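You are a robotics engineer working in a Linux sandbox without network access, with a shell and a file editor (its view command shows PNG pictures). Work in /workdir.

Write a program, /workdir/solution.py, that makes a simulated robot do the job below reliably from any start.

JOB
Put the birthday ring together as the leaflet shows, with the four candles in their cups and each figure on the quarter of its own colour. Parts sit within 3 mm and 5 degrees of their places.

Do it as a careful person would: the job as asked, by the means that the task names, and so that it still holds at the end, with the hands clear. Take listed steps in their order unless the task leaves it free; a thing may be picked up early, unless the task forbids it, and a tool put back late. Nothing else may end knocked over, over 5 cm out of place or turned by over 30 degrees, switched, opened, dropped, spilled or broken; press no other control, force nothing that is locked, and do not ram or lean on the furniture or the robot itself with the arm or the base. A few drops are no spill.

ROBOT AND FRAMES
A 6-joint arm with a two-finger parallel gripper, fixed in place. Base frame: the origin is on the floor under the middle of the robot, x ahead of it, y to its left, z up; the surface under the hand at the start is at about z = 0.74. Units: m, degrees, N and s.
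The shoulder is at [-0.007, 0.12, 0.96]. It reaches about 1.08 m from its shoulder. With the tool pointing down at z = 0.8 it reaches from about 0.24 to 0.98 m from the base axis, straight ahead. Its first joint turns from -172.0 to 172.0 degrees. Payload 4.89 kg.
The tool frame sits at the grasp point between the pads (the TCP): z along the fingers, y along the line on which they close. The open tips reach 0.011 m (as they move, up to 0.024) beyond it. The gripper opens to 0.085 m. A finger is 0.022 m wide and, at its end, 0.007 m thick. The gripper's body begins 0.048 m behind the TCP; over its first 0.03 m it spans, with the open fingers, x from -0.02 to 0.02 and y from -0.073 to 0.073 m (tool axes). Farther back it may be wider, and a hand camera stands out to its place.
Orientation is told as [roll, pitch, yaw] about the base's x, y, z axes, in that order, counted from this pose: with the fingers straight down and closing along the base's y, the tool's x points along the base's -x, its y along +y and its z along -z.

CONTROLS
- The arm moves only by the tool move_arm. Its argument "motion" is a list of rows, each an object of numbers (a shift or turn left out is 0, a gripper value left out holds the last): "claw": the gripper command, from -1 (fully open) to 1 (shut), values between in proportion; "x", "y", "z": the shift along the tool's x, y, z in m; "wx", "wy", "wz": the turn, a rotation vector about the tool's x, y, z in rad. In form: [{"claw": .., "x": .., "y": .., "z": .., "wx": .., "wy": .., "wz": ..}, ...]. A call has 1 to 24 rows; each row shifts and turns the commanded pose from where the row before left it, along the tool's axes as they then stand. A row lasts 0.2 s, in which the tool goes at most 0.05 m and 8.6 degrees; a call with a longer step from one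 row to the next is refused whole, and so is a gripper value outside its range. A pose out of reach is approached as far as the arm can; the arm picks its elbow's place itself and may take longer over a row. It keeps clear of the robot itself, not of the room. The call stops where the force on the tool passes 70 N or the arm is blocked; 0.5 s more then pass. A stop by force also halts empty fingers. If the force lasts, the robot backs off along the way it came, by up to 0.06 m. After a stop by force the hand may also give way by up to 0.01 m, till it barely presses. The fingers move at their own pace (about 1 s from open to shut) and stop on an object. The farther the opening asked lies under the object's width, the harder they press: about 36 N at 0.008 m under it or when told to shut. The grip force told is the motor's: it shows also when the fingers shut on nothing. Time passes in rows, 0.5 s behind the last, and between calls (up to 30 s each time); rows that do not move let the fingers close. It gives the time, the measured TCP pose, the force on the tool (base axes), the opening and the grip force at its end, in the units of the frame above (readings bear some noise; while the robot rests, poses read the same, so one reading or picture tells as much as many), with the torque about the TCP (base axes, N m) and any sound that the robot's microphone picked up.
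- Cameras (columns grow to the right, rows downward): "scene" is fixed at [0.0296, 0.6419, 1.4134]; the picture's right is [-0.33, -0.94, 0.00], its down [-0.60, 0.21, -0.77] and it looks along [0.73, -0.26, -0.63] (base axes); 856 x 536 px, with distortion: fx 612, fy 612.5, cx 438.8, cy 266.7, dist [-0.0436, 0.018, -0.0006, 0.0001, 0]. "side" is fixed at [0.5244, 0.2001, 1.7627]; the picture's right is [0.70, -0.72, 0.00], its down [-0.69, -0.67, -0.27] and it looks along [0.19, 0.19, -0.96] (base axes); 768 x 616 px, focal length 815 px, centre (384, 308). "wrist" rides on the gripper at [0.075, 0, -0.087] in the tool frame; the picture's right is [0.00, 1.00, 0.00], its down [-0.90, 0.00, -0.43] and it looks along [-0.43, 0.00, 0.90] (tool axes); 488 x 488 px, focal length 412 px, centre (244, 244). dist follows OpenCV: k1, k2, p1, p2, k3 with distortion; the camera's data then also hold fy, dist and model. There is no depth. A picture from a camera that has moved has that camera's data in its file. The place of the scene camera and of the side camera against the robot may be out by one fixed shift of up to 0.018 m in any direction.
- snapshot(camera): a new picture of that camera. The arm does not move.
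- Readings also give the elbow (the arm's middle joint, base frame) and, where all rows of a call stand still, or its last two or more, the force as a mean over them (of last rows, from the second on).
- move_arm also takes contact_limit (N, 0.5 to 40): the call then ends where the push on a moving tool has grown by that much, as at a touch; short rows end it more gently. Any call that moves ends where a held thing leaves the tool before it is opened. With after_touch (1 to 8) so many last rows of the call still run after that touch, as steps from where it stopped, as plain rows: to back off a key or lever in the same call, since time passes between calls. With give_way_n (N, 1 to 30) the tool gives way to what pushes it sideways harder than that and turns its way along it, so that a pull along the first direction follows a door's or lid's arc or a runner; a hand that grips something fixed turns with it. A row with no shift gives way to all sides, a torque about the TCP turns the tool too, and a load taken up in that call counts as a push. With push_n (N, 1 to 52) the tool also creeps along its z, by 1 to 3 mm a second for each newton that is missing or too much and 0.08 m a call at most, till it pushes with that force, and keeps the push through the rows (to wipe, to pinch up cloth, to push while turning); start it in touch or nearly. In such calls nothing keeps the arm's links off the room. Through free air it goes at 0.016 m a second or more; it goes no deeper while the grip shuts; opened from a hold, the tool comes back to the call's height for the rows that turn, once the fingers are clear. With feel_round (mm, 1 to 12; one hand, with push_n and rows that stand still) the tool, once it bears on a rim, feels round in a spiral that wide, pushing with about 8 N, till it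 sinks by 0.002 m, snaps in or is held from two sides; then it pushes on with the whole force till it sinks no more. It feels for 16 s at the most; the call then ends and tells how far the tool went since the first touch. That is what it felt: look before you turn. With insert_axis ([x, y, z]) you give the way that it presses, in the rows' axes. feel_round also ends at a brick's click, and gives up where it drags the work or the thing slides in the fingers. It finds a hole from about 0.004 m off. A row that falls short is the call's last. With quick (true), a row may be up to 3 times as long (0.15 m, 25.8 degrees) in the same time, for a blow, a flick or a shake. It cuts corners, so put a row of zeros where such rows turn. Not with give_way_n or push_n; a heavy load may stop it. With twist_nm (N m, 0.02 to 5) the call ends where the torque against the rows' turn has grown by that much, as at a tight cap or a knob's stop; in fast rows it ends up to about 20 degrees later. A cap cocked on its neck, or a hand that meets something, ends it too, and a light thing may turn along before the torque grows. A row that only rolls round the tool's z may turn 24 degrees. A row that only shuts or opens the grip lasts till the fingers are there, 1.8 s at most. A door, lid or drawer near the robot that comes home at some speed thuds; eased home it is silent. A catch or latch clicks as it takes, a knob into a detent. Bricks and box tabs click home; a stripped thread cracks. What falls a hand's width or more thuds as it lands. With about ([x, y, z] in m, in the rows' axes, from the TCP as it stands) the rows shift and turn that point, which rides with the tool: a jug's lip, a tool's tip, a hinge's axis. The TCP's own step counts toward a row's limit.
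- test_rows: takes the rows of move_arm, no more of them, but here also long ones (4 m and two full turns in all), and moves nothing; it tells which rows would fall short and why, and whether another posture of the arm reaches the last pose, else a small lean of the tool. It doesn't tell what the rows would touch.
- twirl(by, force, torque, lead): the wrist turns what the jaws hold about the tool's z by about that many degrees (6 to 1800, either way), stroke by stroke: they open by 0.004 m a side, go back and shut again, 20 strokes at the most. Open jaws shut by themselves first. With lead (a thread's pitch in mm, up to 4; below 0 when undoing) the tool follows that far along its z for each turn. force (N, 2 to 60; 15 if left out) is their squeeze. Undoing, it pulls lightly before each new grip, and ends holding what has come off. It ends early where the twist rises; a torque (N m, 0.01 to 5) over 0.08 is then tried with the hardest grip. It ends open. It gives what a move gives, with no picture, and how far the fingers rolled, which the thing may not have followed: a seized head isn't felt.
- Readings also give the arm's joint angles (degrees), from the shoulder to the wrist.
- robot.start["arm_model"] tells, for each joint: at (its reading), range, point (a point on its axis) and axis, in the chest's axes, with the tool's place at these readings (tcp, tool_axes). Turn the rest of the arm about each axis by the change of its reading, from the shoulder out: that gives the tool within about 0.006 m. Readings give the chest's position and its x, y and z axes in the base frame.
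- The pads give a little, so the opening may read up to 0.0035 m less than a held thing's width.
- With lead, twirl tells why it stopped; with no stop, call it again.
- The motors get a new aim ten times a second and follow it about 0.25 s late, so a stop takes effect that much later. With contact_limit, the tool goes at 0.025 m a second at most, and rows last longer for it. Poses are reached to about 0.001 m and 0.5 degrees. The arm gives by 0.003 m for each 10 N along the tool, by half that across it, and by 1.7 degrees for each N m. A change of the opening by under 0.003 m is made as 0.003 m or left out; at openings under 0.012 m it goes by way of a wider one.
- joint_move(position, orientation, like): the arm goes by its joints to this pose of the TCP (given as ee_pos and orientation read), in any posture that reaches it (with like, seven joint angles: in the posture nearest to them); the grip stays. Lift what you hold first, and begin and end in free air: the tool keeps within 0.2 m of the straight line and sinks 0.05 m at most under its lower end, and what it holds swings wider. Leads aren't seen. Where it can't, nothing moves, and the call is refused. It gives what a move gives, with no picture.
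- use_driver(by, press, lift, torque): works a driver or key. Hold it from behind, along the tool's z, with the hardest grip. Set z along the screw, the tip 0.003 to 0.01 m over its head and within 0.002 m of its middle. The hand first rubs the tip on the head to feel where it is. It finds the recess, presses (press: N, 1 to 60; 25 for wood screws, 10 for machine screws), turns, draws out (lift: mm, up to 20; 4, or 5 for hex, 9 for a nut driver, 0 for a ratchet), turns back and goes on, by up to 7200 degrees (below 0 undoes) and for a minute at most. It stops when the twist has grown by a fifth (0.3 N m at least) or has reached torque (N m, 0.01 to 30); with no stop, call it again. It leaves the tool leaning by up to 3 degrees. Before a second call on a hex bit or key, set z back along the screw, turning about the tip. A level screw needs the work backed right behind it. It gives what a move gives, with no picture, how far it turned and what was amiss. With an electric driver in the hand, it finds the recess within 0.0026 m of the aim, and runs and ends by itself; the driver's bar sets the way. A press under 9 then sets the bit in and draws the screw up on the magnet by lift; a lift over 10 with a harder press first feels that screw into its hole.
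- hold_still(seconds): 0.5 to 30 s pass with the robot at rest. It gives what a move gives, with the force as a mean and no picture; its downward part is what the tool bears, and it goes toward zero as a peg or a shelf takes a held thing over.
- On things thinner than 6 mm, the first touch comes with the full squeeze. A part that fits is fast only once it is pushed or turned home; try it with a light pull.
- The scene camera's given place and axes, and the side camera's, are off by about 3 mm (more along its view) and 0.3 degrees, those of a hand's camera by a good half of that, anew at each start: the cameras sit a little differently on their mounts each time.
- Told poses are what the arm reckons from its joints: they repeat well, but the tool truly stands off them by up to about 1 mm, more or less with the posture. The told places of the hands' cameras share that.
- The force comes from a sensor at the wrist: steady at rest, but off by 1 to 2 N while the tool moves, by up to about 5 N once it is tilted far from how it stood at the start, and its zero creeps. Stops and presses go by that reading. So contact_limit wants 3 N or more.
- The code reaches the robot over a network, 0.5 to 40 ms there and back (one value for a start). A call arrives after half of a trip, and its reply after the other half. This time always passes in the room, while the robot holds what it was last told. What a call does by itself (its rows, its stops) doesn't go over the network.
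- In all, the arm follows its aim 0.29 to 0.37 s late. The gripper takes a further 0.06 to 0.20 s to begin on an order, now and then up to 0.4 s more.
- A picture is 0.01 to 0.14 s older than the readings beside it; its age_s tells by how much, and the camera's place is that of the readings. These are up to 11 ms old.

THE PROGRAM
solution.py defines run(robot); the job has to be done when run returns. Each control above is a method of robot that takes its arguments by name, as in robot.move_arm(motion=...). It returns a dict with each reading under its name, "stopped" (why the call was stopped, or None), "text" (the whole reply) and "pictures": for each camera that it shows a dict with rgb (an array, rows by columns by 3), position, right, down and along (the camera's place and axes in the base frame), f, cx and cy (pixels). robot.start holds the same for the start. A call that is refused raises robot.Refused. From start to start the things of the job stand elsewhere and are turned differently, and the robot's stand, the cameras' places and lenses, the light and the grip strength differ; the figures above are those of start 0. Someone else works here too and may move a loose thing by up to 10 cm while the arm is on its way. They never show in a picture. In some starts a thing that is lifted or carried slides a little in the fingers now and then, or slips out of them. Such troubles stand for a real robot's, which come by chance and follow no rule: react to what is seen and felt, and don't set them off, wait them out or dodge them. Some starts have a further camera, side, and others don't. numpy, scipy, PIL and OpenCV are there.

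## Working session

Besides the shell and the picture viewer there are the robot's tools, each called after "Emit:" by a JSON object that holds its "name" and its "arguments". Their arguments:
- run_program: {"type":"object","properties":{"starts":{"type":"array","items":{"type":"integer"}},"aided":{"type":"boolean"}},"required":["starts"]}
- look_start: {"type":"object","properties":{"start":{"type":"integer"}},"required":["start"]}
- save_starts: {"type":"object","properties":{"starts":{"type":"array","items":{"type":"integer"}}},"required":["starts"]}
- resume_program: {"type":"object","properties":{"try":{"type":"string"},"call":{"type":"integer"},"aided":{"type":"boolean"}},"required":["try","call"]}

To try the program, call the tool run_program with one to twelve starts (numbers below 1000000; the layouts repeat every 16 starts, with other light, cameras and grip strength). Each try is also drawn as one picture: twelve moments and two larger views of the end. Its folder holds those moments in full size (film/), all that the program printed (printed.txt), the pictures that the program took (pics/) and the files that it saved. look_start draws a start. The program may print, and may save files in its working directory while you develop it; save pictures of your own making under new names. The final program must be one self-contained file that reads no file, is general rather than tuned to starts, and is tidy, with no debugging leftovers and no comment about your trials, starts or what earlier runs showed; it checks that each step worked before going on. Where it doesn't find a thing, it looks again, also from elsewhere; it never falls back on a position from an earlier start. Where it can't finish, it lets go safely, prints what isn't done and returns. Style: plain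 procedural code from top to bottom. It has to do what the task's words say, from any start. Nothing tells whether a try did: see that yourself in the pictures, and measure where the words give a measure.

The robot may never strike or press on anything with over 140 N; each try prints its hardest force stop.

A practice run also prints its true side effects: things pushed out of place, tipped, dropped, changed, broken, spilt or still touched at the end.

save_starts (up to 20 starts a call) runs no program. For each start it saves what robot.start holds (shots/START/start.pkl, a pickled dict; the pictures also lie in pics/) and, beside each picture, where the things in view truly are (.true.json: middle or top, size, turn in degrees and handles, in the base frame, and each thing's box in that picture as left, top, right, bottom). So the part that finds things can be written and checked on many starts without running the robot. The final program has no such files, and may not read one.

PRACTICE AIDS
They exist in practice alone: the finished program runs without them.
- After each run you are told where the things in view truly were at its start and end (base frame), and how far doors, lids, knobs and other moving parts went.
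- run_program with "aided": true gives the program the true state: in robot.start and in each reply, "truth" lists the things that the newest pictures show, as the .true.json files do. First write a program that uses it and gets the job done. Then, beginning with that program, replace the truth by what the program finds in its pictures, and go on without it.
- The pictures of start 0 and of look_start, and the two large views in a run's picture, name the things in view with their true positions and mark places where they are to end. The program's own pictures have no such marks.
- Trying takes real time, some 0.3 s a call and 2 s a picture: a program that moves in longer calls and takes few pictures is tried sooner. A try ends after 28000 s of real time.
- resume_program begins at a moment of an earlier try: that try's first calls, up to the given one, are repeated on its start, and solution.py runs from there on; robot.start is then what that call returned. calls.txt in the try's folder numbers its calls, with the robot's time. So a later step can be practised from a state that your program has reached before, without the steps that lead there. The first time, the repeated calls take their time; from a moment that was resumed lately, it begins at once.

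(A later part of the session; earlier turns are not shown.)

```bash
cd /workdir && cat src/d_find.py src/e_move.py
```

```text
# ---------------------------------------------------------------- the table from above

CELL, CELLS = 0.003, 440


def cell_of(points):
    """Column and row on the map of the table."""
    return (np.asarray(points)[..., :2] - world["map_corner"]) / CELL


def place_of(cell, height=0.0):
    return np.append(world["map_corner"] + np.asarray(cell, float) * CELL, world["table"] + height)


def from_above(view, image, height):
    """An image of the view laid onto the level plane at this height over the table."""
    eye, axes = camera_of(view)
    lens = np.array([[view["f"], 0, view["centre"][0]], [0, view["f"], view["centre"][1]], [0, 0, 1]])
    plane = lens @ axes @ np.stack([[CELL, 0, 0], [0, CELL, 0], place_of((0, 0), height) - eye], axis=1)
    warped = cv2.warpPerspective(image, plane, (CELLS, CELLS), flags=cv2.INTER_LINEAR | cv2.WARP_INVERSE_MAP)
    steps = np.arange(CELLS, dtype=np.float32)
    return warped * (plane[2, 0] * steps + (plane[2, 1] * steps + plane[2, 2])[:, None] > 0.02)


def colour_level(views, colour, height, hidden=None):
    """How much each cell at this height looks like the colour over all views, and how many views show it."""
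    total, count = np.zeros((2, CELLS, CELLS), np.float32)
    for i, view in enumerate(views):
        shown = 1.0 - finger_mask(view).astype(np.float32)
        if hidden is not None:
            shown *= 1 - hidden[i]
        total += from_above(view, colour_map(view, colour) * shown, height)
        count += from_above(view, shown, height)
    return total / np.maximum(count, 0.7), count


def disc(radius):
    size = 2 * round(radius / CELL) + 1
    return cv2.getStructuringElement(cv2.MORPH_ELLIPSE, (size, size))


def largest_patch(mask):
    labels, count = ndimage.label(mask)
    return labels == 1 + np.argmax(np.bincount(labels.ravel(), minlength=2)[1:])


def hull_of(mask):
    hull = np.zeros(mask.shape, np.uint8)
    if mask.any():
        cv2.fillConvexPoly(hull, cv2.convexHull(cv2.findNonZero(mask.astype(np.uint8))), 1)
    return hull > 0


def balance_colours(views):
    """Takes the camera's colour cast out, by the cutting mat."""
    rgb = np.concatenate([view["rgb"][::4, ::4].reshape(-1, 3) for view in views]).astype(np.float32)
    hue, saturation, value = cv2.cvtColor(rgb[None] / 255, cv2.COLOR_RGB2HSV)[0].T
    mat = rgb[(hue > 110) & (hue < 210) & (saturation > 0.12) & (value > 0.15)]
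    if len(mat) > 1000:
        world["gains"] = (MAT_TINT / np.median(mat / mat[:, 1:2], axis=0)).astype(np.float32)
    for view in views:
        view["maps"].clear()


def rectangle(x0, x1, y0, y1):
    return np.array([(x0, y0, 0), (x1, y0, 0), (x1, y1, 0), (x0, y1, 0)], float)


def best_match(evidence, layers, angles):
    """Where and how turned a pattern fits the evidence best: score, cell and angle.

    The pattern is painted from layers of (polygon, value); its positive and its negative area count alike.
    """
    half = int(max(np.linalg.norm(polygon, axis=1).max() for polygon, _ in layers) / CELL) + 2
    left, top, width, height = cv2.boundingRect((evidence > 0.2).astype(np.uint8))
    best = (-1.0, (0, 0), 0.0)
    if width == 0:
        return best
    padded = cv2.copyMakeBorder(evidence.astype(np.float32), half, half, half, half, cv2.BORDER_CONSTANT)
    window = padded[top:top + height + 2 * half, left:left + width + 2 * half]
    for angle in angles:
        pattern = np.zeros((2 * half + 1, 2 * half + 1), np.float32)
        for polygon, value in layers:
            corners = (polygon @ about_z(angle).T)[:, :2] / CELL + half
            cv2.fillPoly(pattern, [np.round(corners * 8).astype(np.int32)], float(value), shift=3)
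        pattern /= np.where(pattern > 0, np.sum(pattern > 0), np.sum(pattern < 0)).astype(np.float32)
        _, score, _, cell = cv2.minMaxLoc(cv2.matchTemplate(window, pattern, cv2.TM_CCORR))
        if score > best[0]:
            best = (score, (cell[0] + left, cell[1] + top), angle)
    return best


def ground_height(points, margin=0.0):
    """Height of the table, the boards and the leaflet under points, their edges grown by margin."""
    height = np.zeros(points.shape[:-1])
    for centre, axes in world["boards"]:
        on_board = np.abs((points - centre) @ axes[:, :2]).max(axis=-1) < BOARD_HALF + margin
        height = np.where(on_board, BOARD_HEIGHT, height)
    if world["leaflet"] is not None:
        local = (points - world["leaflet"][0]) @ world["leaflet"][1]
        rise = np.clip((local[..., 1] + margin) * LEAFLET_SLOPE, 0, LEAFLET_HEIGHT)
        height = np.maximum(height, rise * (np.abs(local[..., 0]) < LEAFLET_HALF + margin))
    return world["table"] + height


def top_under(points, margin=0.0):
    """The same with the quarters, on which a fallen part may lie as well."""
    height = ground_height(points, margin)
    for part in standing_parts():
        if part["kind"] == "quarter":
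            x, y, _ = np.moveaxis((points - part["p"]) @ part["R"], -1, 0)
            over = (np.abs(np.hypot(x, y) - RING_MIDDLE) < RING_OUTER - RING_MIDDLE + margin) & (y > np.abs(x) - margin)
            height = np.maximum(height, over * (middle_of(part)[2] + RING_HEIGHT / 2))
    return height


def map_table(views):
    """Finds the mat, the two boards and the leaflet."""
    mat, count = colour_level(views, "mat", 0.0)
    table = hull_of(largest_patch(cv2.morphologyEx((mat > 0.6).astype(np.uint8), cv2.MORPH_OPEN, disc(0.015))))
    white = colour_level(views, "white", 0.0)[0] - mat
    raised, raised_count = colour_level(views, "mat", BOARD_HEIGHT)
    wood = (1 - 2 * raised) * np.minimum(raised_count, 1) * table
    layers = [(rectangle(-s, s, -s, s), value) for s, value in
              ((BOARD_HALF + 0.028, -1), (BOARD_HALF + 0.006, 0), (BOARD_HALF - 0.004, 1), (0.08, 0))]
    places = np.dstack([*(np.mgrid[:CELLS, :CELLS][::-1] * CELL + world["map_corner"][:, None, None]), mat * 0])
    world.update(boards=[], leaflet=None)
    for _ in range(2):
        score, cell, angle = best_match(wood, layers, np.arange(0, 90, 1.5))
        if score > 1.0:
            world["boards"].append((place_of(cell), about_z(angle)))
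            wood[ground_height(places) > world["table"]] = 0
    white[ground_height(places, 0.02) > world["table"]] = 0
    layers = [(rectangle(-LEAFLET_HALF - 0.04, LEAFLET_HALF + 0.04, -0.018, 0.02), -1),
              (rectangle(-LEAFLET_HALF - 0.006, LEAFLET_HALF + 0.006, -0.003, 0.03), 0),
              (rectangle(-LEAFLET_HALF + 0.004, LEAFLET_HALF - 0.004, 0.003, 0.05), 1)]
    facing = bearing(place_of((CELLS / 2, CELLS / 2))) - 90
    score, cell, angle = best_match(white * cv2.dilate(table.astype(np.uint8), disc(0.03)), layers,
                                    facing + np.arange(-75, 76, 1.5))
    if score > 0.6:
        world["leaflet"] = (place_of(cell), about_z(angle))
    within_reach = np.linalg.norm(places[..., :2] - world["arm"]["foot"][:2], axis=2) < 1.06
    world["searched"] = table & within_reach & (ground_height(places) < world["table"] + 1.1 * BOARD_HEIGHT)
    world["on_table"] = ndimage.distance_transform_edt(table) * CELL


def leaflet_mask(view):
    mask = np.zeros(view["rgb"].shape[:2], np.uint8)
    if world["leaflet"] is not None:
        rises = np.linspace(0, LEAFLET_HEIGHT, 12)
        sheet = np.array([(x, z / LEAFLET_SLOPE, z) for x in np.linspace(-1, 1, 12) * LEAFLET_HALF for z in rises])
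        sheet = sheet @ world["leaflet"][1].T + world["leaflet"][0]
        eye, axes = camera_of(view)
        sheet = sheet[(sheet - eye) @ axes[2] > 0.05]
        if len(sheet) > 2:
            fill_hull(mask, project(view, sheet))
    return mask


# ---------------------------------------------------------------- finding the parts

def shows(view, part):
    """Whether the part's middle lies in the picture, and near enough to be measured."""
    pixel = project(view, middle_of(part))
    inside = np.all((pixel > 10) & (pixel < np.array(view["rgb"].shape[1::-1]) - 10))
    return bool(inside) and np.linalg.norm(middle_of(part) - view["told_at"]) < 0.55


def nearest_views(views, part, count=4):
    """The views that show the part best."""
    def worth(view):
        covered = sample(finger_mask(view), project(view, to_base(part, SHAPES[part["kind"]]["skin"][::7])), 1.0)
        return (1 - covered.mean()) / np.linalg.norm(middle_of(part) - view["told_at"])
    return sorted((view for view in views if shows(view, part)), key=worth, reverse=True)[:count]


def find_quarter(views, colour, others):
    shape = SHAPES["quarter"]
    middle = shape["middle"] * [1, 1, 0]
    outline = shape["corners"] - middle
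    around = np.array([r * heading(a) for r, way in ((RING_OUTER + 0.018, 1), (RING_INNER - 0.018, -1))
                       for a in np.linspace(30, 152, 20)[::way]]) - middle
    layers = [(around, -1), (outline, 1)]
    hidden = [leaflet_mask(view) for view in views]
    best, best_share = None, 0.45
    for height in (0.0, BOARD_HEIGHT):
        level, count = colour_level(views, colour, height + RING_HEIGHT, hidden)
        score, cell, angle = best_match(level * world["searched"], layers, np.arange(0, 360, 4))
        if score < 0.4:
            continue
        part = new_part("quarter", colour, place_of(cell, height) - about_z(angle) @ middle, about_z(angle))
        near = nearest_views(views, part)
        share = fit_part(part, near, [8, 8, 4, 0, 0, 6], others, spans=(8, 6, 4, 3, 2)) if near else 0.0
        if near and share < 0.7:
            tilted = dict(part)
            tilted_share = fit_part(tilted, near, [8, 8, 8, 8, 8, 6], others, spans=(12, 10, 8, 6, 4, 3, 2))
            if tilted_share > share + 0.1:
                part, share = tilted, tilted_share
        if share > best_share:
            best, best_share = part, share
            part["share"] = share
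    return best


def resting_poses(kind):
    """The ways a turned part can lie on a level top: its tilt, and how high its seat point then is."""
    profile = SHAPES[kind]["profile"]
    hull = cv2.convexHull((profile / MM).astype(np.float32))[:, 0] * MM
    poses = []
    for a, b in zip(hull, np.roll(hull, -1, axis=0)):
        down = unit(np.array([b[1] - a[1], a[0] - b[0]]))
        if np.linalg.norm(b - a) > 0.007 and down[0] > -0.5 and down[1] > -0.95:
            poses.append((math.degrees(math.atan2(down[0], -down[1])), float(down @ a)))
    return poses


def body_likeness(part, views):
    """How much the pictures show the part's colour where it is supposed to be."""
    skin = SHAPES[part["kind"]]["skin"]
    if part["kind"] not in ("cup", "candle") or part.get("sunk"):
        skin = skin[skin[:, 2] >= (0.024 if part["kind"] == "toadstool" else 0.0)]
    points = to_base(part, skin[::2] * [0.8, 0.8, 1.0])
    total = count = 0.0
    for view in views:
        pixels = project(view, points)
        shown = 1 - sample(finger_mask(view), pixels, 1.0).astype(np.float32)
        total += np.sum(sample(colour_map(view, part["colour"]), pixels) * shown)
        count += shown.sum()
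    return total / max(count, 1.0)


def guesses_at(kind, spot, views):
    """The likeliest poses of a part of this kind whose body was seen at spot: upright first, then lying."""
    around = (0.04 if kind == "candle" else 0.015) * np.array([heading(a) for a in range(0, 360, 30)])
    tops = top_under(spot + np.vstack([0 * UP, around])).round(3)
    tops = list(dict.fromkeys(tops[tops < world["table"] + BOARD_HEIGHT + RING_HEIGHT + 0.002]))
    shifts = box_corners(np.arange(-0.016, 0.017, 0.004), np.arange(-0.016, 0.017, 0.004), (0,))
    for top, sunk in [(top, sunk) for sunk in (True, False) for top in tops if top > world["table"] or not sunk]:
        seat = np.array([spot[0], spot[1], top if sunk else top - SHAPES[kind]["foot"][2]])
        upright = [dict(new_part(kind, COLOUR_OF[kind], seat + shift, np.eye(3)), sunk=sunk) for shift in shifts]
        yield max(upright, key=lambda part: body_likeness(part, views) - 2 * level_distance(part["p"], seat))
    body = UP * {"cup": 0.0, "toadstool": 0.031}.get(kind, SHAPES[kind]["middle"][2] + 0.003)
    rests = [(tilt, top + height) for top in tops for tilt, height in resting_poses(kind)]
    if kind == "candle":
        rests = [(90 + math.degrees((foot - tip) / 0.08), 0.8 * foot + 0.2 * tip + 0.0063) for foot in tops for tip in tops]
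    lying = []
    for tilt, height in rests:
        for angle in range(0, 360, 15):
            R = about_z(angle) @ turn([0, math.radians(tilt), 0])
            for slide in ((-0.03, -0.015, 0, 0.015, 0.03) if kind == "candle" else (0,)):
                p = spot - R @ (body + slide * UP)
                lying.append(new_part(kind, COLOUR_OF[kind], [p[0], p[1], height], R))
    scores = np.array([body_likeness(part, views) for part in lying] + [0.0])
    for _ in range(6):
        best = int(np.argmax(scores))
        if scores[best] < 0.4:
            return
        scores[:-1][[part["R"][:, 2] @ lying[best]["R"][:, 2] > 0.85 for part in lying]] = 0
        yield lying[best]


def identify(kinds, spot, views, others):
    """The part, of one of these kinds, that best explains a patch of colour at spot; or None."""
    near = nearest_views(views, new_part("cup", "yellow", spot, np.eye(3)))
    best, best_share = None, 0.0
    guesses = [guesses_at(kind, spot, near) for kind in kinds]
    while near and guesses:
        for source in list(guesses):
            part = next(source, None)
            if part is None:
                guesses.remove(source)
                continue
            freedom = [8, 8, 1.5, 0, 0, 0] if part.get("sunk") else [8, 8, 6, 10, 10, 10]
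            share = fit_part(part, near, freedom, others, spans=(10, 7, 5, 3, 2))
            share *= ramp(body_likeness(part, near), 0.2, 0.55)
            if share > best_share + (0.08 if best is not None and best.get("sunk") and not part.get("sunk") else 0):
                best, best_share = part, share
        if best is not None and best.get("sunk") and best_share > 0.62:
            break
    if best_share < 0.42 or best["seen"] < 40:
        return None
    best["share"] = best_share
    return best


def overlapping(part, others):
    """Whether a turned part would stand in the same space as one of the others."""
    axis = to_base(part, np.linspace(*SHAPES[part["kind"]]["profile"][[0, -1], 1], 9)[:, None] * UP)
    for other in others:
        if other["kind"] != "quarter":
            theirs = to_base(other, np.linspace(*SHAPES[other["kind"]]["profile"][[0, -1], 1], 9)[:, None] * UP)
            if np.linalg.norm(axis[:, None] - theirs, axis=2).min() < 0.011:
                return True
    return False


def find_small_parts(views, wanted, known):
    """Looks for the wanted kinds of turned parts, among what the known parts do not explain."""
    found, doubtful, wanted = [], [], list(wanted)
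    for colour in ("red", "yellow", "green", "blue", "cream"):
        heights = (0.035, 0.055, 0.075, 0.09) if colour == "cream" else (0.024, 0.034, 0.046)
        searches = [heights, (0.021,), (0.01,), (0.03,)] if colour == "yellow" else [heights, (0.01,), (0.03,)]
        for heights in searches:
            if not any(COLOUR_OF[kind] == colour for kind in wanted):
                break
            hidden = []
            for view in views:
                mask = leaflet_mask(view)
                for part in known + found:
                    if part["colour"] == colour:
                        mask = mask | part_mask(view, part, sunk_below(part))
                hidden.append(cv2.dilate(mask, np.ones((5, 5), np.uint8)))
            levels = [colour_level(views, colour, height, hidden) for height in heights]
            evidence = np.mean([level * ramp(count, -1, 2) for level, count in levels], axis=0) * world["searched"]
            evidence = cv2.GaussianBlur(evidence, (0, 0), 1.2 if colour == "cream" else 2.2)
            for _ in range(7):
                kinds = sorted({kind for kind in wanted if COLOUR_OF[kind] == colour})
                _, peak, _, cell = cv2.minMaxLoc(evidence)
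                if peak < 0.3 or not kinds:
                    break
                cv2.circle(evidence, cell, round(0.022 / CELL), 0, -1)
                part = identify(kinds, place_of(cell, np.mean(heights)), views, known + found)
                if part is not None and part["share"] < 0.68:
                    doubtful.append(part)
                elif part is not None and not overlapping(part, known + found):
                    found.append(part)
                    wanted.remove(part["kind"])
    for part in sorted(doubtful, key=lambda part: -part["share"]):
        if part["kind"] in wanted and not overlapping(part, known + found):
            found.append(part)
            wanted.remove(part["kind"])
    return found


# ---------------------------------------------------------------- the arm

# The wrist (m) and the upper arm (degrees) keep this clear of the robot's own stand.
NEAREST_WRIST, MOST_LEANING_BACK = 0.28, 14


class Trouble(Exception):
    """A step did not go as it should."""


def lose(part, how):
    """Marks a part as one to be looked for, and gives the trouble to raise."""
    part.update(lost=True, step=None)
    return Trouble("the %s %s" % (name_of(part), how))


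def tool_axes(yaw, lean=0.0):
    """Fingers closing level and across the heading yaw, their tips swung towards it by lean."""
    return about_z(yaw) @ turn([0, -math.radians(lean), 0]) @ TOOL_DOWN


def angles_of(R):
    return Rotation.from_matrix(R @ TOOL_DOWN).as_euler("xyz", degrees=True)


def axes_of(angles):
    return Rotation.from_euler("xyz", angles, degrees=True).as_matrix() @ TOOL_DOWN


def measure_arm(start):
    """The arm's lengths, from the model that the robot gives."""
    model = start["arm_model"]
    points, axes = np.array(model["point"]), np.array(model["axis"])
    across = axes[1]
    upper, fore = (np.linalg.norm(np.cross(points[b] - points[a], across)) for a, b in ((1, 3), (3, 4)))
    world["arm"] = dict(foot=np.array(start["chest position"]) + points[0], upper=upper, fore=fore,
                        offset=(points[5] - points[0]) @ across, wrist=abs((points[6] - points[5]) @ axes[5]),
                        hand=(np.array(model["tcp"]) - points[5]) @ axes[6], roll=model["range"][6][1])


def posture(p, R):
    """For a tool pose: the reach to spare, the first and the last joint's angle, and the wrist's three joints."""
    arm = world["arm"]
    centre = p - arm["hand"] * R[:, 2]
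    out = centre - arm["foot"]
    first = bearing(out) - math.degrees(math.asin(min(1.0, arm["offset"] / math.hypot(out[0], out[1]))))
    across = heading(first + 90)
    onward = np.cross(R[:, 2], across)
    bend = np.linalg.norm(onward)
    onward = unit(onward)
    joint = centre - arm["wrist"] * onward
    span = joint - arm["offset"] * across - arm["foot"]
    stretch = np.linalg.norm(span)
    folded = (arm["upper"] ** 2 + stretch ** 2 - arm["fore"] ** 2) / (2 * arm["upper"] * stretch)
    leaning = math.atan2(span @ heading(first), span[2]) - math.acos(np.clip(folded, -1, 1))
    spare = min(arm["upper"] + arm["fore"] - stretch, 0.2 * (bend - 0.4), math.hypot(out[0], out[1]) - NEAREST_WRIST,
                arm["upper"] * (leaning + math.radians(MOST_LEANING_BACK)))
    last = math.degrees(math.atan2(onward @ R[:, 1], -onward @ R[:, 0]))
    return spare, first, last, np.array([centre, joint, joint - arm["offset"] * across])


def reachable(p, R, spare=0.012):
    left, _, last, _ = posture(p, R)
    return left > spare and abs(last) < world["arm"]["roll"] - 700 * spare


def path_between(p0, R0, p1, R1, step=0.04, degrees=7.0):
    """Poses along the straight way between two, turning the way round that the last joint allows."""
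    a0, a1 = angles_of(R0), angles_of(R1)
    (_, first0, last0, _), (_, first1, last1, _) = posture(p0, R0), posture(p1, R1)
    expected = (first1 - first0) - (last1 - last0)
    a1[2] = a0[2] + expected + wrapped(a1[2] - a0[2] - expected)
    count = max(1, math.ceil(max(np.linalg.norm(p1 - p0) / step, np.linalg.norm(a1 - a0) / degrees)))
    return [(p0 + (p1 - p0) * k / count, axes_of(a0 + (a1 - a0) * k / count)) for k in range(count + 1)]


def rows_along(poses):
    rows = []
    for (p0, R0), (p1, R1) in zip(poses, poses[1:]):
        values = [*((p1 - p0) @ R0), *turn_vector(R0.T @ R1)]
        rows.append({name: round(float(value), 8) for name, value in zip(("x", "y", "z", "wx", "wy", "wz"), values)})
    return rows


def claw_for(opening):
    return float(np.clip(1 - 2 * opening / FULL_OPENING, -1, 1))


def take_readings(reply):
    world["told_at"] = np.array(reply["ee_pos"], float)
    world.update(at=world["told_at"] - world["bias"], axes=axes_of(reply["orientation"]),
                 opening=float(reply["grip_width"]), force=np.array(reply["ft_force"], float), time=reply["t"])
    return reply["stopped"]


def send(robot, poses, opening=None, **options):
    """Takes the commanded pose through these poses; returns why the arm was stopped, or None."""
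    for first in range(0, len(poses), 24):
        start, chunk = world["aim"], poses[first:first + 24]
        rows = rows_along([start] + chunk)
        if opening is not None:
            rows[0]["claw"] = claw_for(opening)
        reply = robot.move_arm(motion=rows, **options)
        stopped = take_readings(reply)
        p, R = chunk[-1]
        if stopped:
            way = unit(p - start[0])
            p = start[0] + way * (way @ (world["at"] - start[0]))
        world["aim"] = (p if np.linalg.norm(p - world["at"]) < 0.003 else world["at"],
                        R if np.linalg.norm(turn_vector(R.T @ world["axes"])) < 0.02 else world["axes"])
        log("  move", len(rows), options, "t", reply["t"], world["at"].round(4), reply["orientation"], "err", ((world["at"] - chunk[-1][0]) * 1000).round(2), np.degrees(turn_vector(world["axes"] @ R.T)).round(2), "F", reply["ft_force"], reply["torque"], "w", reply["grip_width"], reply["grasp_force"], extra(reply)[:200])  # DEV
        check_hold()
        if stopped or np.linalg.norm(p - world["at"]) > 0.008:
            return stopped or "out of reach"
    return None


def move_to(robot, p, R, opening=None, step=0.04, **options):
    """Goes straight to a pose; returns why it was stopped, or None."""
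    return send(robot, path_between(*world["aim"], p, R, step)[1:], opening, **options)


def feel_to(robot, p, R, limit, step):
    """Goes slowly to a pose; says whether it touched something on the way."""
    return bool(move_to(robot, p, R, step=step, contact_limit=limit))


def set_opening(robot, opening):
    send(robot, [world["aim"]], opening)


def take_picture(robot):
    """A new view from the hand camera, which also tells the tool's pose more finely than the readings."""
    reply = robot.snapshot(camera="wrist")
    view = make_view(reply["pictures"]["wrist"], world["opening"])
    view["load"] = load()
    world["at"], world["axes"] = tool_of(view)
    world["offsets"].append(world["told_at"] - world["at"])
    world["bias"] = np.median(world["offsets"], axis=0)
    keep_view(view, reply)  # DEV
    return view


# ---------------------------------------------------------------- keeping clear

def hand_boxes(opening):
    """The hand as boxes in the tool frame, as (low, high) corners; all but the pads have some room added."""
    half, tip = opening / 2, tip_reach(opening)
    boxes = [((-0.024, -half - 0.046, -0.08), (0.024, half + 0.046, -0.045)),
             ((-0.044, -0.044, -0.2), (0.044, 0.044, -0.074)),
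             ((-0.068, -0.024, -0.13), (0.0, 0.024, -0.072)),
             ((0.04, -0.019, -0.125), (0.102, 0.019, -0.076))]
    for width, depth, front, back in ((0.011, 0.008, tip, tip - 0.02), (0.012, 0.019, tip - 0.014, tip - 0.04),
                                      (0.022, 0.034, tip - 0.036, -0.05)):
        boxes += [((-width, half, back), (width, half + depth, front)),
                  ((-width, -half - depth, back), (width, -half, front))]
    return np.array(boxes)


def distance_to_boxes(points, boxes):
    beyond = np.maximum(boxes[:, 0] - points[:, None], points[:, None] - boxes[:, 1])
    return float(np.min(np.linalg.norm(np.maximum(beyond, 0), axis=2) + np.minimum(beyond.max(axis=2), 0)))


def ground_clearance(points):
    """How far points are clear of the table, the boards and the leaflet, above or beside them."""
    rise = points[:, 2] - ground_height(points, 0.002)
    for margin in (-0.002, -0.006):
        rise = np.maximum(rise, np.minimum(margin, points[:, 2] - ground_height(points, margin)))
    return float(rise.min())


def clearance(p, R, opening, parts, carried=None):
    """The least gap between the hand, with what it carries, and everything else."""
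    boxes = hand_boxes(opening)
    shares = box_corners((0, 0.5, 1), (0, 0.5, 1), (0, 1))
    points = (boxes[:, None, 0] + shares * (boxes[:, None, 1] - boxes[:, None, 0])).reshape(-1, 3) @ R.T + p
    wrist = posture(p, R)[3]
    gap = min(ground_clearance(points), float(np.min(wrist[:, 2] - 0.075 - ground_height(wrist, 0.07))))
    load = None
    if carried is not None:
        load = to_base(carried, SHAPES[carried["kind"]]["skin"][::3]) @ R.T + p
        gap = min(gap, ground_clearance(load))
    for part in parts:
        if np.linalg.norm(middle_of(part) - p) < 0.4:
            skin = to_base(part, SHAPES[part["kind"]]["skin"][::2])
            gap = min(gap, distance_to_boxes((skin - p) @ R, boxes),
                      float(np.linalg.norm(skin[:, None] - wrist, axis=2).min()) - 0.075)
            if load is not None and np.linalg.norm(middle_of(part) - p) < 0.22:
                gap = min(gap, float(np.linalg.norm(skin[::2, None] - load, axis=2).min()) - 0.003)
    return gap


def standing_parts():
    """The parts that are not in the hand."""
    return [part for part in world["parts"] if part is not world["held"]]


def load():
    """The part in the fingers, in the tool's frame; or None."""
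    return world["in_hand"] if world["held"] is not None else None


def raised(p, R, height):
    """The place at this height over p, drawn in or out as far as the arm's reach asks."""
    above = np.array([p[0], p[1], max(p[2], height)])
    for _ in range(60):
        if posture(above, R)[0] > 0.008:
            break
        out = (above - world["arm"]["foot"]) * [1, 1, 0]
        above = above + math.copysign(0.005, 0.62 - np.linalg.norm(out)) * unit(out)
    return above


def travel(robot, p, R, opening=None):
    """Goes to a pose in free air: up as far as need be, across, and down."""
    start, start_axes = world["aim"]
    width = max(world["opening"], opening or 0.0)
    carried = load()
    needed = min(0.02, *(clearance(*pose, width, standing_parts(), carried) - 0.002
                         for pose in ((start, start_axes), (p, R))))
    for height in np.arange(min(start[2], p[2]), world["table"] + 0.36, 0.015):
        high_start, high_end = raised(start, start_axes, height), raised(p, R, height)
        across = [(raised(q, Q, 0.0), Q) for q, Q in path_between(high_start, start_axes, high_end, R, 0.03)]
        if all(clearance(q, Q, width, standing_parts(), carried) > needed for q, Q in across[::-1]):
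            break
    poses = [(start, start_axes)]
    for q, Q in across[:1] + across + across[-1:] + [(p, R)]:
        poses += path_between(*poses[-1], q, Q, 0.04, 7.5)[1:]
    stopped = send(robot, poses[1:] + [(p, R)], opening)
    if 0.004 < np.linalg.norm(world["at"] - p) < 0.02:
        stopped = move_to(robot, p, R)
    if stopped or np.linalg.norm(world["at"] - p) > 0.004:
        raise Trouble("the arm did not get through: %s" % stopped)


def check_hold():
    """Raises if the part that should be in the fingers is gone."""
    part = world["held"]
    if part is not None and world["opening"] < world["held_width"] - 0.0045:
        part.update(carried_to(world["in_hand"], world["at"], world["axes"]))
        world["held"] = None
        raise lose(part, "slipped out of the fingers")
```

```bash
cd /workdir && cat src/f_plan.py src/g_look.py
```

```text
# ---------------------------------------------------------------- choosing grips

# Where a turned part is gripped: height on it, width there, the most of the pads that lies beyond
# that height, and the height of what the finger tips must stay above (all in mm).
GRIPS = {"cup": (9.0, 16.8, 6.0, 1.2), "egg": (17.0, 32.2, 12.0, 0.0), "beehive": (9.6, 33.2, 8.0, 0.0),
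         "spruce": (10.0, 36.2, 8.0, 0.0), "toadstool": (25.0, 37.8, 12.0, 0.0), "candle": (56.0, 12.7, 21.0, 0.0)}
FINGER_ROOM = 0.016


def width_of(part):
    return RING_OUTER - RING_INNER if part["kind"] == "quarter" else GRIPS[part["kind"]][1] * MM


def lies(part):
    return tilt_of(part["R"]) > 28


def grip_pose(part, grip):
    """The tool's pose for a grip: (turn about the part, lean, where on a quarter)."""
    yaw, lean, where = grip
    tip = tip_reach(width_of(part))
    sine, cosine = abs(math.sin(math.radians(lean))), math.cos(math.radians(lean))
    if part["kind"] == "quarter":
        R = part["R"] @ tool_axes(where - 90 + yaw, lean)
        tips = to_base(part, (RING_MIDDLE - 0.0005) * heading(where) + (0.004 + 0.011 * sine) * UP)
        return tips - tip * R[:, 2] + 0.008 * (R[:, 2] + cosine * part["R"][:, 2]), R
    height, _, depth, floor = (value * MM for value in GRIPS[part["kind"]])
    axis = part["R"][:, 2]
    if not lies(part):
        R = swing(UP, axis) @ tool_axes(yaw, lean)
        depth = min(depth, (height - floor - 0.0025 - 0.011 * sine) / cosine)
        return part["p"] + height * axis + (depth - tip) * R[:, 2], R
    R = tool_axes(bearing(axis) + yaw, lean)
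    point = part["p"] + height * axis
    depth = min(depth, (point[2] - float(ground_height(point)) - 0.002 - 0.011 * sine) / cosine)
    if part["kind"] == "cup":
        return lying_cup_grip(part, R, tip), R
    return point + (depth - tip) * R[:, 2], R


def lying_cup_grip(part, R, tip):
    """The TCP for a lying cup: the pads' lower corner just over the flange and a little past the axis."""
    axis = part["R"][:, 2]
    side = -np.sign(R[:, 0] @ axis)
    past = unit(np.cross(R[:, 1], axis))
    corner = part["p"] + 0.003 * axis + 0.003 * past * -np.sign(past[2])
    return corner - tip * R[:, 2] - side * 0.011 * R[:, 0]


def possible_grips(part):
    """All grips to be considered, each with what speaks against it."""
    if part["kind"] == "quarter":
        return [(0.05 * abs(lean) + 0.04 * abs(where - 90), (yaw, lean, where)) for yaw in (0, 180)
                for lean in range(-25, 26, 5) for where in (90, 82, 98, 106, 114)]
    if lies(part):
        return [(0.01 * abs(lean), (yaw, lean, 0)) for yaw in (0, 180) for lean in range(-55, 56, 5)]
    most = 15 if part["kind"] == "cup" else 30
    return [(0.05 * abs(lean) + 0.002 * abs(wrapped(yaw - bearing(part["p"]))), (yaw, lean, 0))
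            for yaw in range(0, 360, 15) for lean in range(-most, most + 1, 5)]


def tool_for(in_hand, target, yaw=None):
    """The tool pose that brings the part in the hand to its target; a turned part with the hand at yaw."""
    if in_hand["kind"] == "quarter":
        R = target["R"] @ in_hand["R"].T
    else:
        R = swing(TOOL_DOWN @ in_hand["R"][:, 2], target["R"][:, 2]) @ TOOL_DOWN
        R = turn(target["R"][:, 2] * math.radians(yaw - angles_of(R)[2])) @ R
    return place_for(in_hand, target, R), R


def place_for(in_hand, target, R):
    """Where the TCP must be, with the axes R, for the foot of the part in the hand to be at its target."""
    foot = SHAPES[in_hand["kind"]]["foot"]
    return to_base(target, foot) - R @ to_base(in_hand, foot)


def pose_cost(p, R, part, others):
    """What speaks against gripping or letting go at this pose; infinite if it cannot be done."""
    if not (reachable(p, R) and reachable(p + 0.045 * UP, R, 0.007) and reachable(p - 0.07 * R[:, 2], R, 0.005)):
        return math.inf
    opening = width_of(part) + FINGER_ROOM
    gap = min(clearance(p, R, opening, others), clearance(p - 0.025 * R[:, 2], R, opening, others))
    beside = clearance(p + 0.012 * UP, R, opening + 0.008, others)
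    if gap < -0.005:
        return math.inf
    return 1500 * max(0.0, 0.0015 - gap) + 150 * max(0.0, 0.01 - beside) + 40 * max(0.0, 0.03 - posture(p, R)[0])


def best_setting(in_hand, target, others):
    """The best way to hold the hand at the target: its cost and the hand's yaw."""
    if in_hand["kind"] == "quarter":
        return pose_cost(*tool_for(in_hand, target), in_hand, others), None
    inward = bearing(world["site"]["p"] - target["p"])
    best = (math.inf, None)
    if tilt_of(in_hand["R"]) < 118:
        return best
    for turned in (0, 180, 15, -15, 165, -165, 30, -30, 150, -150, 50, -50, 130, -130, 70, -70, 110, -110, 90, -90):
        cost = 0.01 * min(abs(turned), 180 - abs(turned))
        if cost >= best[0]:
            break
        cost += pose_cost(*tool_for(in_hand, target, inward + turned), in_hand, others)
        if cost < best[0]:
            best = (cost, inward + turned)
    return best


def choose_grip(part, target):
    """The best grip that picks the part up and brings it to the target, if any: its cost, and the grip or None."""
    others = others_than(part)
    avoid = [grip for place, grip in world["failed_grips"] if np.linalg.norm(place - middle_of(part)) < 0.005]
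    best, settings = (math.inf, None), {}
    for cost, grip in sorted(possible_grips(part)):
        if cost >= best[0]:
            break
        p, R = grip_pose(part, grip)
        cost += pose_cost(p, R, part, others)
        cost += 2.0 * sum(abs(wrapped(grip[0] - g[0])) + 3 * math.dist(grip[1:], g[1:]) < 40 for g in avoid)
        if cost >= best[0]:
            continue
        key = grip if part["kind"] == "quarter" or lies(part) else grip[1]
        if key not in settings:
            in_hand = relative(part, p, R)
            settings[key] = 0.03 * (180 - tilt_of(in_hand["R"])) * lies(part)
            if target is not None:
                settings[key] += best_setting(in_hand, target, others)[0]
        if cost + settings[key] < best[0]:
            best = (cost + settings[key], grip)
    return best


def room_for_ring(centre, others):
    """How much room a ring with its middle here has to the boards, the leaflet, the table's edge and the parts."""
    room = float(sample(world["on_table"].astype(np.float32), cell_of(centre)[None, None])[0, 0]) - 0.02
    for radius in np.arange(0.04, 0.2, 0.01):
        circle = centre + radius * np.array([heading(a) for a in range(0, 360, 10)])
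        if ground_height(circle).max() > world["table"]:
            room = min(room, radius - 0.005)
            break
    for part in others:
        skin = to_base(part, SHAPES[part["kind"]]["skin"][::4])
        room = min(room, float(np.linalg.norm((skin - centre)[:, :2], axis=1).min()))
    return room - RING_OUTER


def choose_site():
    """A free place for the ring, well within reach, and turned so that every quarter can be set in."""
    red = quarter_of("red")
    others = others_than(red)
    sites = []
    for offset in box_corners(np.arange(-0.45, 0.451, 0.02), np.arange(-0.45, 0.451, 0.02), (0,)):
        centre = red["p"] * [1, 1, 0] + world["table"] * UP + offset
        reach = level_distance(centre, world["arm"]["foot"])
        if 0.45 < reach < 0.76:
            room = room_for_ring(centre, others)
            sites.append((60 * max(0.0, 0.055 - room) + 500 * max(0.0, 0.012 - room) + 20 * max(0.0, abs(reach - 0.6) - 0.04)
                          + 2 * np.linalg.norm(offset), tuple(centre)))
    centre = np.array(min(sites)[1])
    best = (math.inf, None)
    for turned in (0, 20, -20, 40, -40, 60, -60, 90, -90):
        cost = 0.01 * abs(turned)
        if cost >= best[0]:
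            break
        yaw = bearing(red["R"][:, 0]) + turned
        for k, colour in enumerate(RING_ORDER):
            if quarter_of(colour) is not None and cost < best[0]:
                cost += min(50.0, choose_grip(quarter_of(colour), dict(p=centre, R=about_z(yaw + 90 * k)))[0])
        if cost < best[0]:
            best = (cost, dict(p=centre, R=about_z(yaw)))
    return best[1]



# ---------------------------------------------------------------- looking around

ALL_SMALL_PARTS = ["cup"] * 4 + list(FIGURE_OF.values()) + ["candle"] * 4


def work_bearing(picture):
    """In which direction the work lies, by the coloured patches that the fixed camera sees on the mat."""
    view = make_view(picture, FULL_OPENING)
    centre = view["told_at"] + view["told_axes"][2] * (world["table"] - view["told_at"][2]) / view["told_axes"][2, 2]
    world["map_corner"] = centre[:2] - CELL * CELLS / 2
    balance_colours([view])
    mat = (from_above(view, colour_map(view, "mat"), 0.0) > 0.5).astype(np.uint8)
    mat = hull_of(cv2.morphologyEx(mat, cv2.MORPH_OPEN, disc(0.03)))
    bearings = []
    for colour in ("green", "red", "blue"):
        _, peak, _, cell = cv2.minMaxLoc(cv2.GaussianBlur(from_above(view, colour_map(view, colour), 0.03), (0, 0), 8) * mat)
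        if peak > 0.25:
            bearings.append(bearing(place_of(cell)))
    world["gains"] = np.ones(3, np.float32)
    return float(np.median(bearings)) if bearings else bearing(centre)


def look_from(robot, p, R, opening=None):
    """A view from this pose, with the fingers at this opening if they are empty."""
    travel(robot, p, R, opening if world["held"] is None else None)
    return take_picture(robot)


def sweep(robot, wide):
    """Pictures of the whole work area, from three arcs over it."""
    views = []
    half = 52 if wide else 39
    for reach, lean, count, way in ((0.5, 0, 4, 1), (0.72, 0, 7, -1), (0.76, 15, 7, 1)):
        for angle in world["bearing"] + way * np.linspace(-half, half, count + wide * 3):
            p = (reach - 0.06 * wide) * heading(angle) + (world["table"] + 0.27) * UP
            views.append(look_from(robot, p, tool_axes(angle, lean), FULL_OPENING))
    return views


def look_round(robot, point, turns, distance=0.22):
    """Pictures of a point from several sides; turns are (yaw from the robot's side, lean)."""
    views = []
    for turned, lean in turns:
        for extra_lean, farther in ((0, 0), (0, 0.05), (15, 0), (15, 0.05), (30, 0.05), (30, 0.12)):
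            R = turn(heading(bearing(point) - 90) * math.radians(extra_lean)) @ tool_axes(bearing(point) + turned, lean)
            p = point - R @ (CAMERA_AT + (distance + farther) * CAMERA_ALONG)
            if reachable(p, R) and clearance(p, R, FULL_OPENING, standing_parts(), load()) > 0.015:
                views.append(look_from(robot, p, R, FULL_OPENING))
                break
    return views


def others_than(*parts):
    return [other for other in standing_parts() if not any(other is part for part in parts)]


def forget(part):
    world["parts"] = [other for other in world["parts"] if other is not part]


def refit(part, views, shift=4.0):
    """Measures a standing part again, expecting it within shift mm; says whether it is still there."""
    trial = dict(part)
    spans = (14, 10, 7, 5, 3, 2) if shift > 2 else (5, 3, 2, 2)
    if part["kind"] == "quarter" and tilt_of(part["R"]) < 0.5:
        freedom = [shift, shift, 0, 0, 0, shift]
    elif part.get("sunk"):
        freedom = [shift, shift, 0, 0, 0, 0]
    else:
        freedom = [shift, shift, 1, 3, 3, 2 * shift]
    share = fit_part(trial, views, freedom, others_than(part), spans)
    log("  refit", pose_text(trial), "share %.2f seen %d" % (share, trial["seen"]), "moved", ((middle_of(trial) - middle_of(part)) * 1000).round(2), truth_error(trial))  # DEV
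    if share > 0.5 and trial["seen"] > 40:
        part.update(trial)
        return True
    return False


def quarter_of(colour):
    return next((part for part in world["parts"] if part["kind"] == "quarter" and part["colour"] == colour), None)


def missing_small_parts():
    missing = list(ALL_SMALL_PARTS)
    for part in world["parts"]:
        if part["kind"] in missing:
            missing.remove(part["kind"])
    return missing


def set_on_ground(part):
    """Puts a part that stands level at exactly the height of the table or of a board."""
    for height in (0.0, BOARD_HEIGHT):
        if tilt_of(part["R"]) < 0.5 and abs(part["p"][2] - world["table"] - height) < 0.006:
            if part["kind"] == "quarter" or part.get("sunk"):
                part["p"] = np.append(part["p"][:2], world["table"] + height)


def take_stock(views):
    """Forgets the parts that these views do not find in their places, and looks for all that are missing."""
    for part in standing_parts():
        near = nearest_views(views, part)
        if near and len(visible_contour(near[0], part, others_than(part))[0]) > 40:
            if not (refit(part, near, 1.0) or refit(part, near)):
                forget(part)
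    for colour in RING_ORDER:
        if quarter_of(colour) is None:
            part = find_quarter(views, colour, standing_parts())
            if part is not None:
                set_on_ground(part)
                world["parts"].append(part)
    review()
    for step in STEPS[4:]:
        kind, seat = step[0], seat_for(step)
        if seat is not None and kind in missing_small_parts() and placed(step) is None:
            part = new_part(kind, COLOUR_OF[kind], seat["p"], seat["R"])
            if seen_in_seat(part, seat, nearest_views(views, part)):
                world["parts"].append(dict(part, step=step))
    for part in find_small_parts(views, missing_small_parts(), standing_parts()):
        set_on_ground(part)
        world["parts"].append(part)
    for part in world["parts"]:  # DEV
        log(" stock", pose_text(part), part.get("sunk"), part.get("step"), "%.2f" % part.get("share", 0), truth_error(part))  # DEV
    for view in views:
        view["maps"].clear()


def survey(robot, wide=False):
    """Looks over the whole work area."""
    views = sweep(robot, wide)
    if len(world["boards"]) < 2 or world["leaflet"] is None:
        balance_colours(views)
        map_table(views)
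        log("boards", world["boards"], world["leaflet"])  # DEV
    take_stock(views)
    world["survey"] = views


def all_found():
    return len(world["parts"]) == len(STEPS)


def search(robot):
    """Looks for lost parts: round the places where they were last known, then over the whole table."""
    for part in [part for part in world["parts"] if part.get("lost")]:
        forget(part)
        spot = np.append(middle_of(part)[:2], world["table"] + 0.02)
        take_stock(look_round(robot, spot, ((0, 0), (-70, 15), (70, 15), (0, -20)), 0.3))
    for wide in (False, True):
        if not all_found():
            survey(robot, wide)


def examine(robot, part):
    """Looks closely, from several sides, at a part that does not stand in a hole."""
    views = look_round(robot, middle_of(part), ((0, 0), (-75, 15), (75, 15)), 0.2)
    others = others_than(part)
    share = fit_part(part, views, [5, 5, 4, 8, 8, 8], others, (12, 8, 5, 3, 2, 2)) if views else 0.0
    if share < 0.8 and part["kind"] != "quarter":
        better = identify([part["kind"]], middle_of(part), views, others)
        if better is not None and better["share"] > share:
            part.update(dict(sunk=False), **better)
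            share = better["share"]
    log("  examined", pose_text(part), "%.2f" % share, truth_error(part))  # DEV
    if share < 0.45:
        raise lose(part, "is not where it was")


def calibrate_camera(robot, quarter):
    """Finds how the hand camera sits on its mount, by looking at one quarter from all sides."""
    turns = ((-140, 0), (-90, 20), (-40, -20), (0, 0), (40, 20), (90, -20), (140, 0))
    views = look_round(robot, middle_of(quarter), turns, 0.2)
    trial, mount = dict(quarter), world["mount"]
    share = fit_part(trial, views, [5, 5, 0, 0, 0, 5], others_than(quarter), spans=(14, 10, 8, 5, 3, 2, 2),
                     mount_freedom=[2, 2, 2, 0.2, 0.2, 0.2])
    log("calibrated", len(views), share, (world["mount"][:3] * 1000).round(2), np.degrees(world["mount"][3:]).round(3), truth_error(trial))  # DEV
    if share < 0.7:
        world["mount"] = mount
        raise lose(quarter, "is not where it was")
    quarter.update(trial)
    world["calibrations"] += 1
    for part in others_than(quarter):
        refit(part, nearest_views(world["survey"], part))
```

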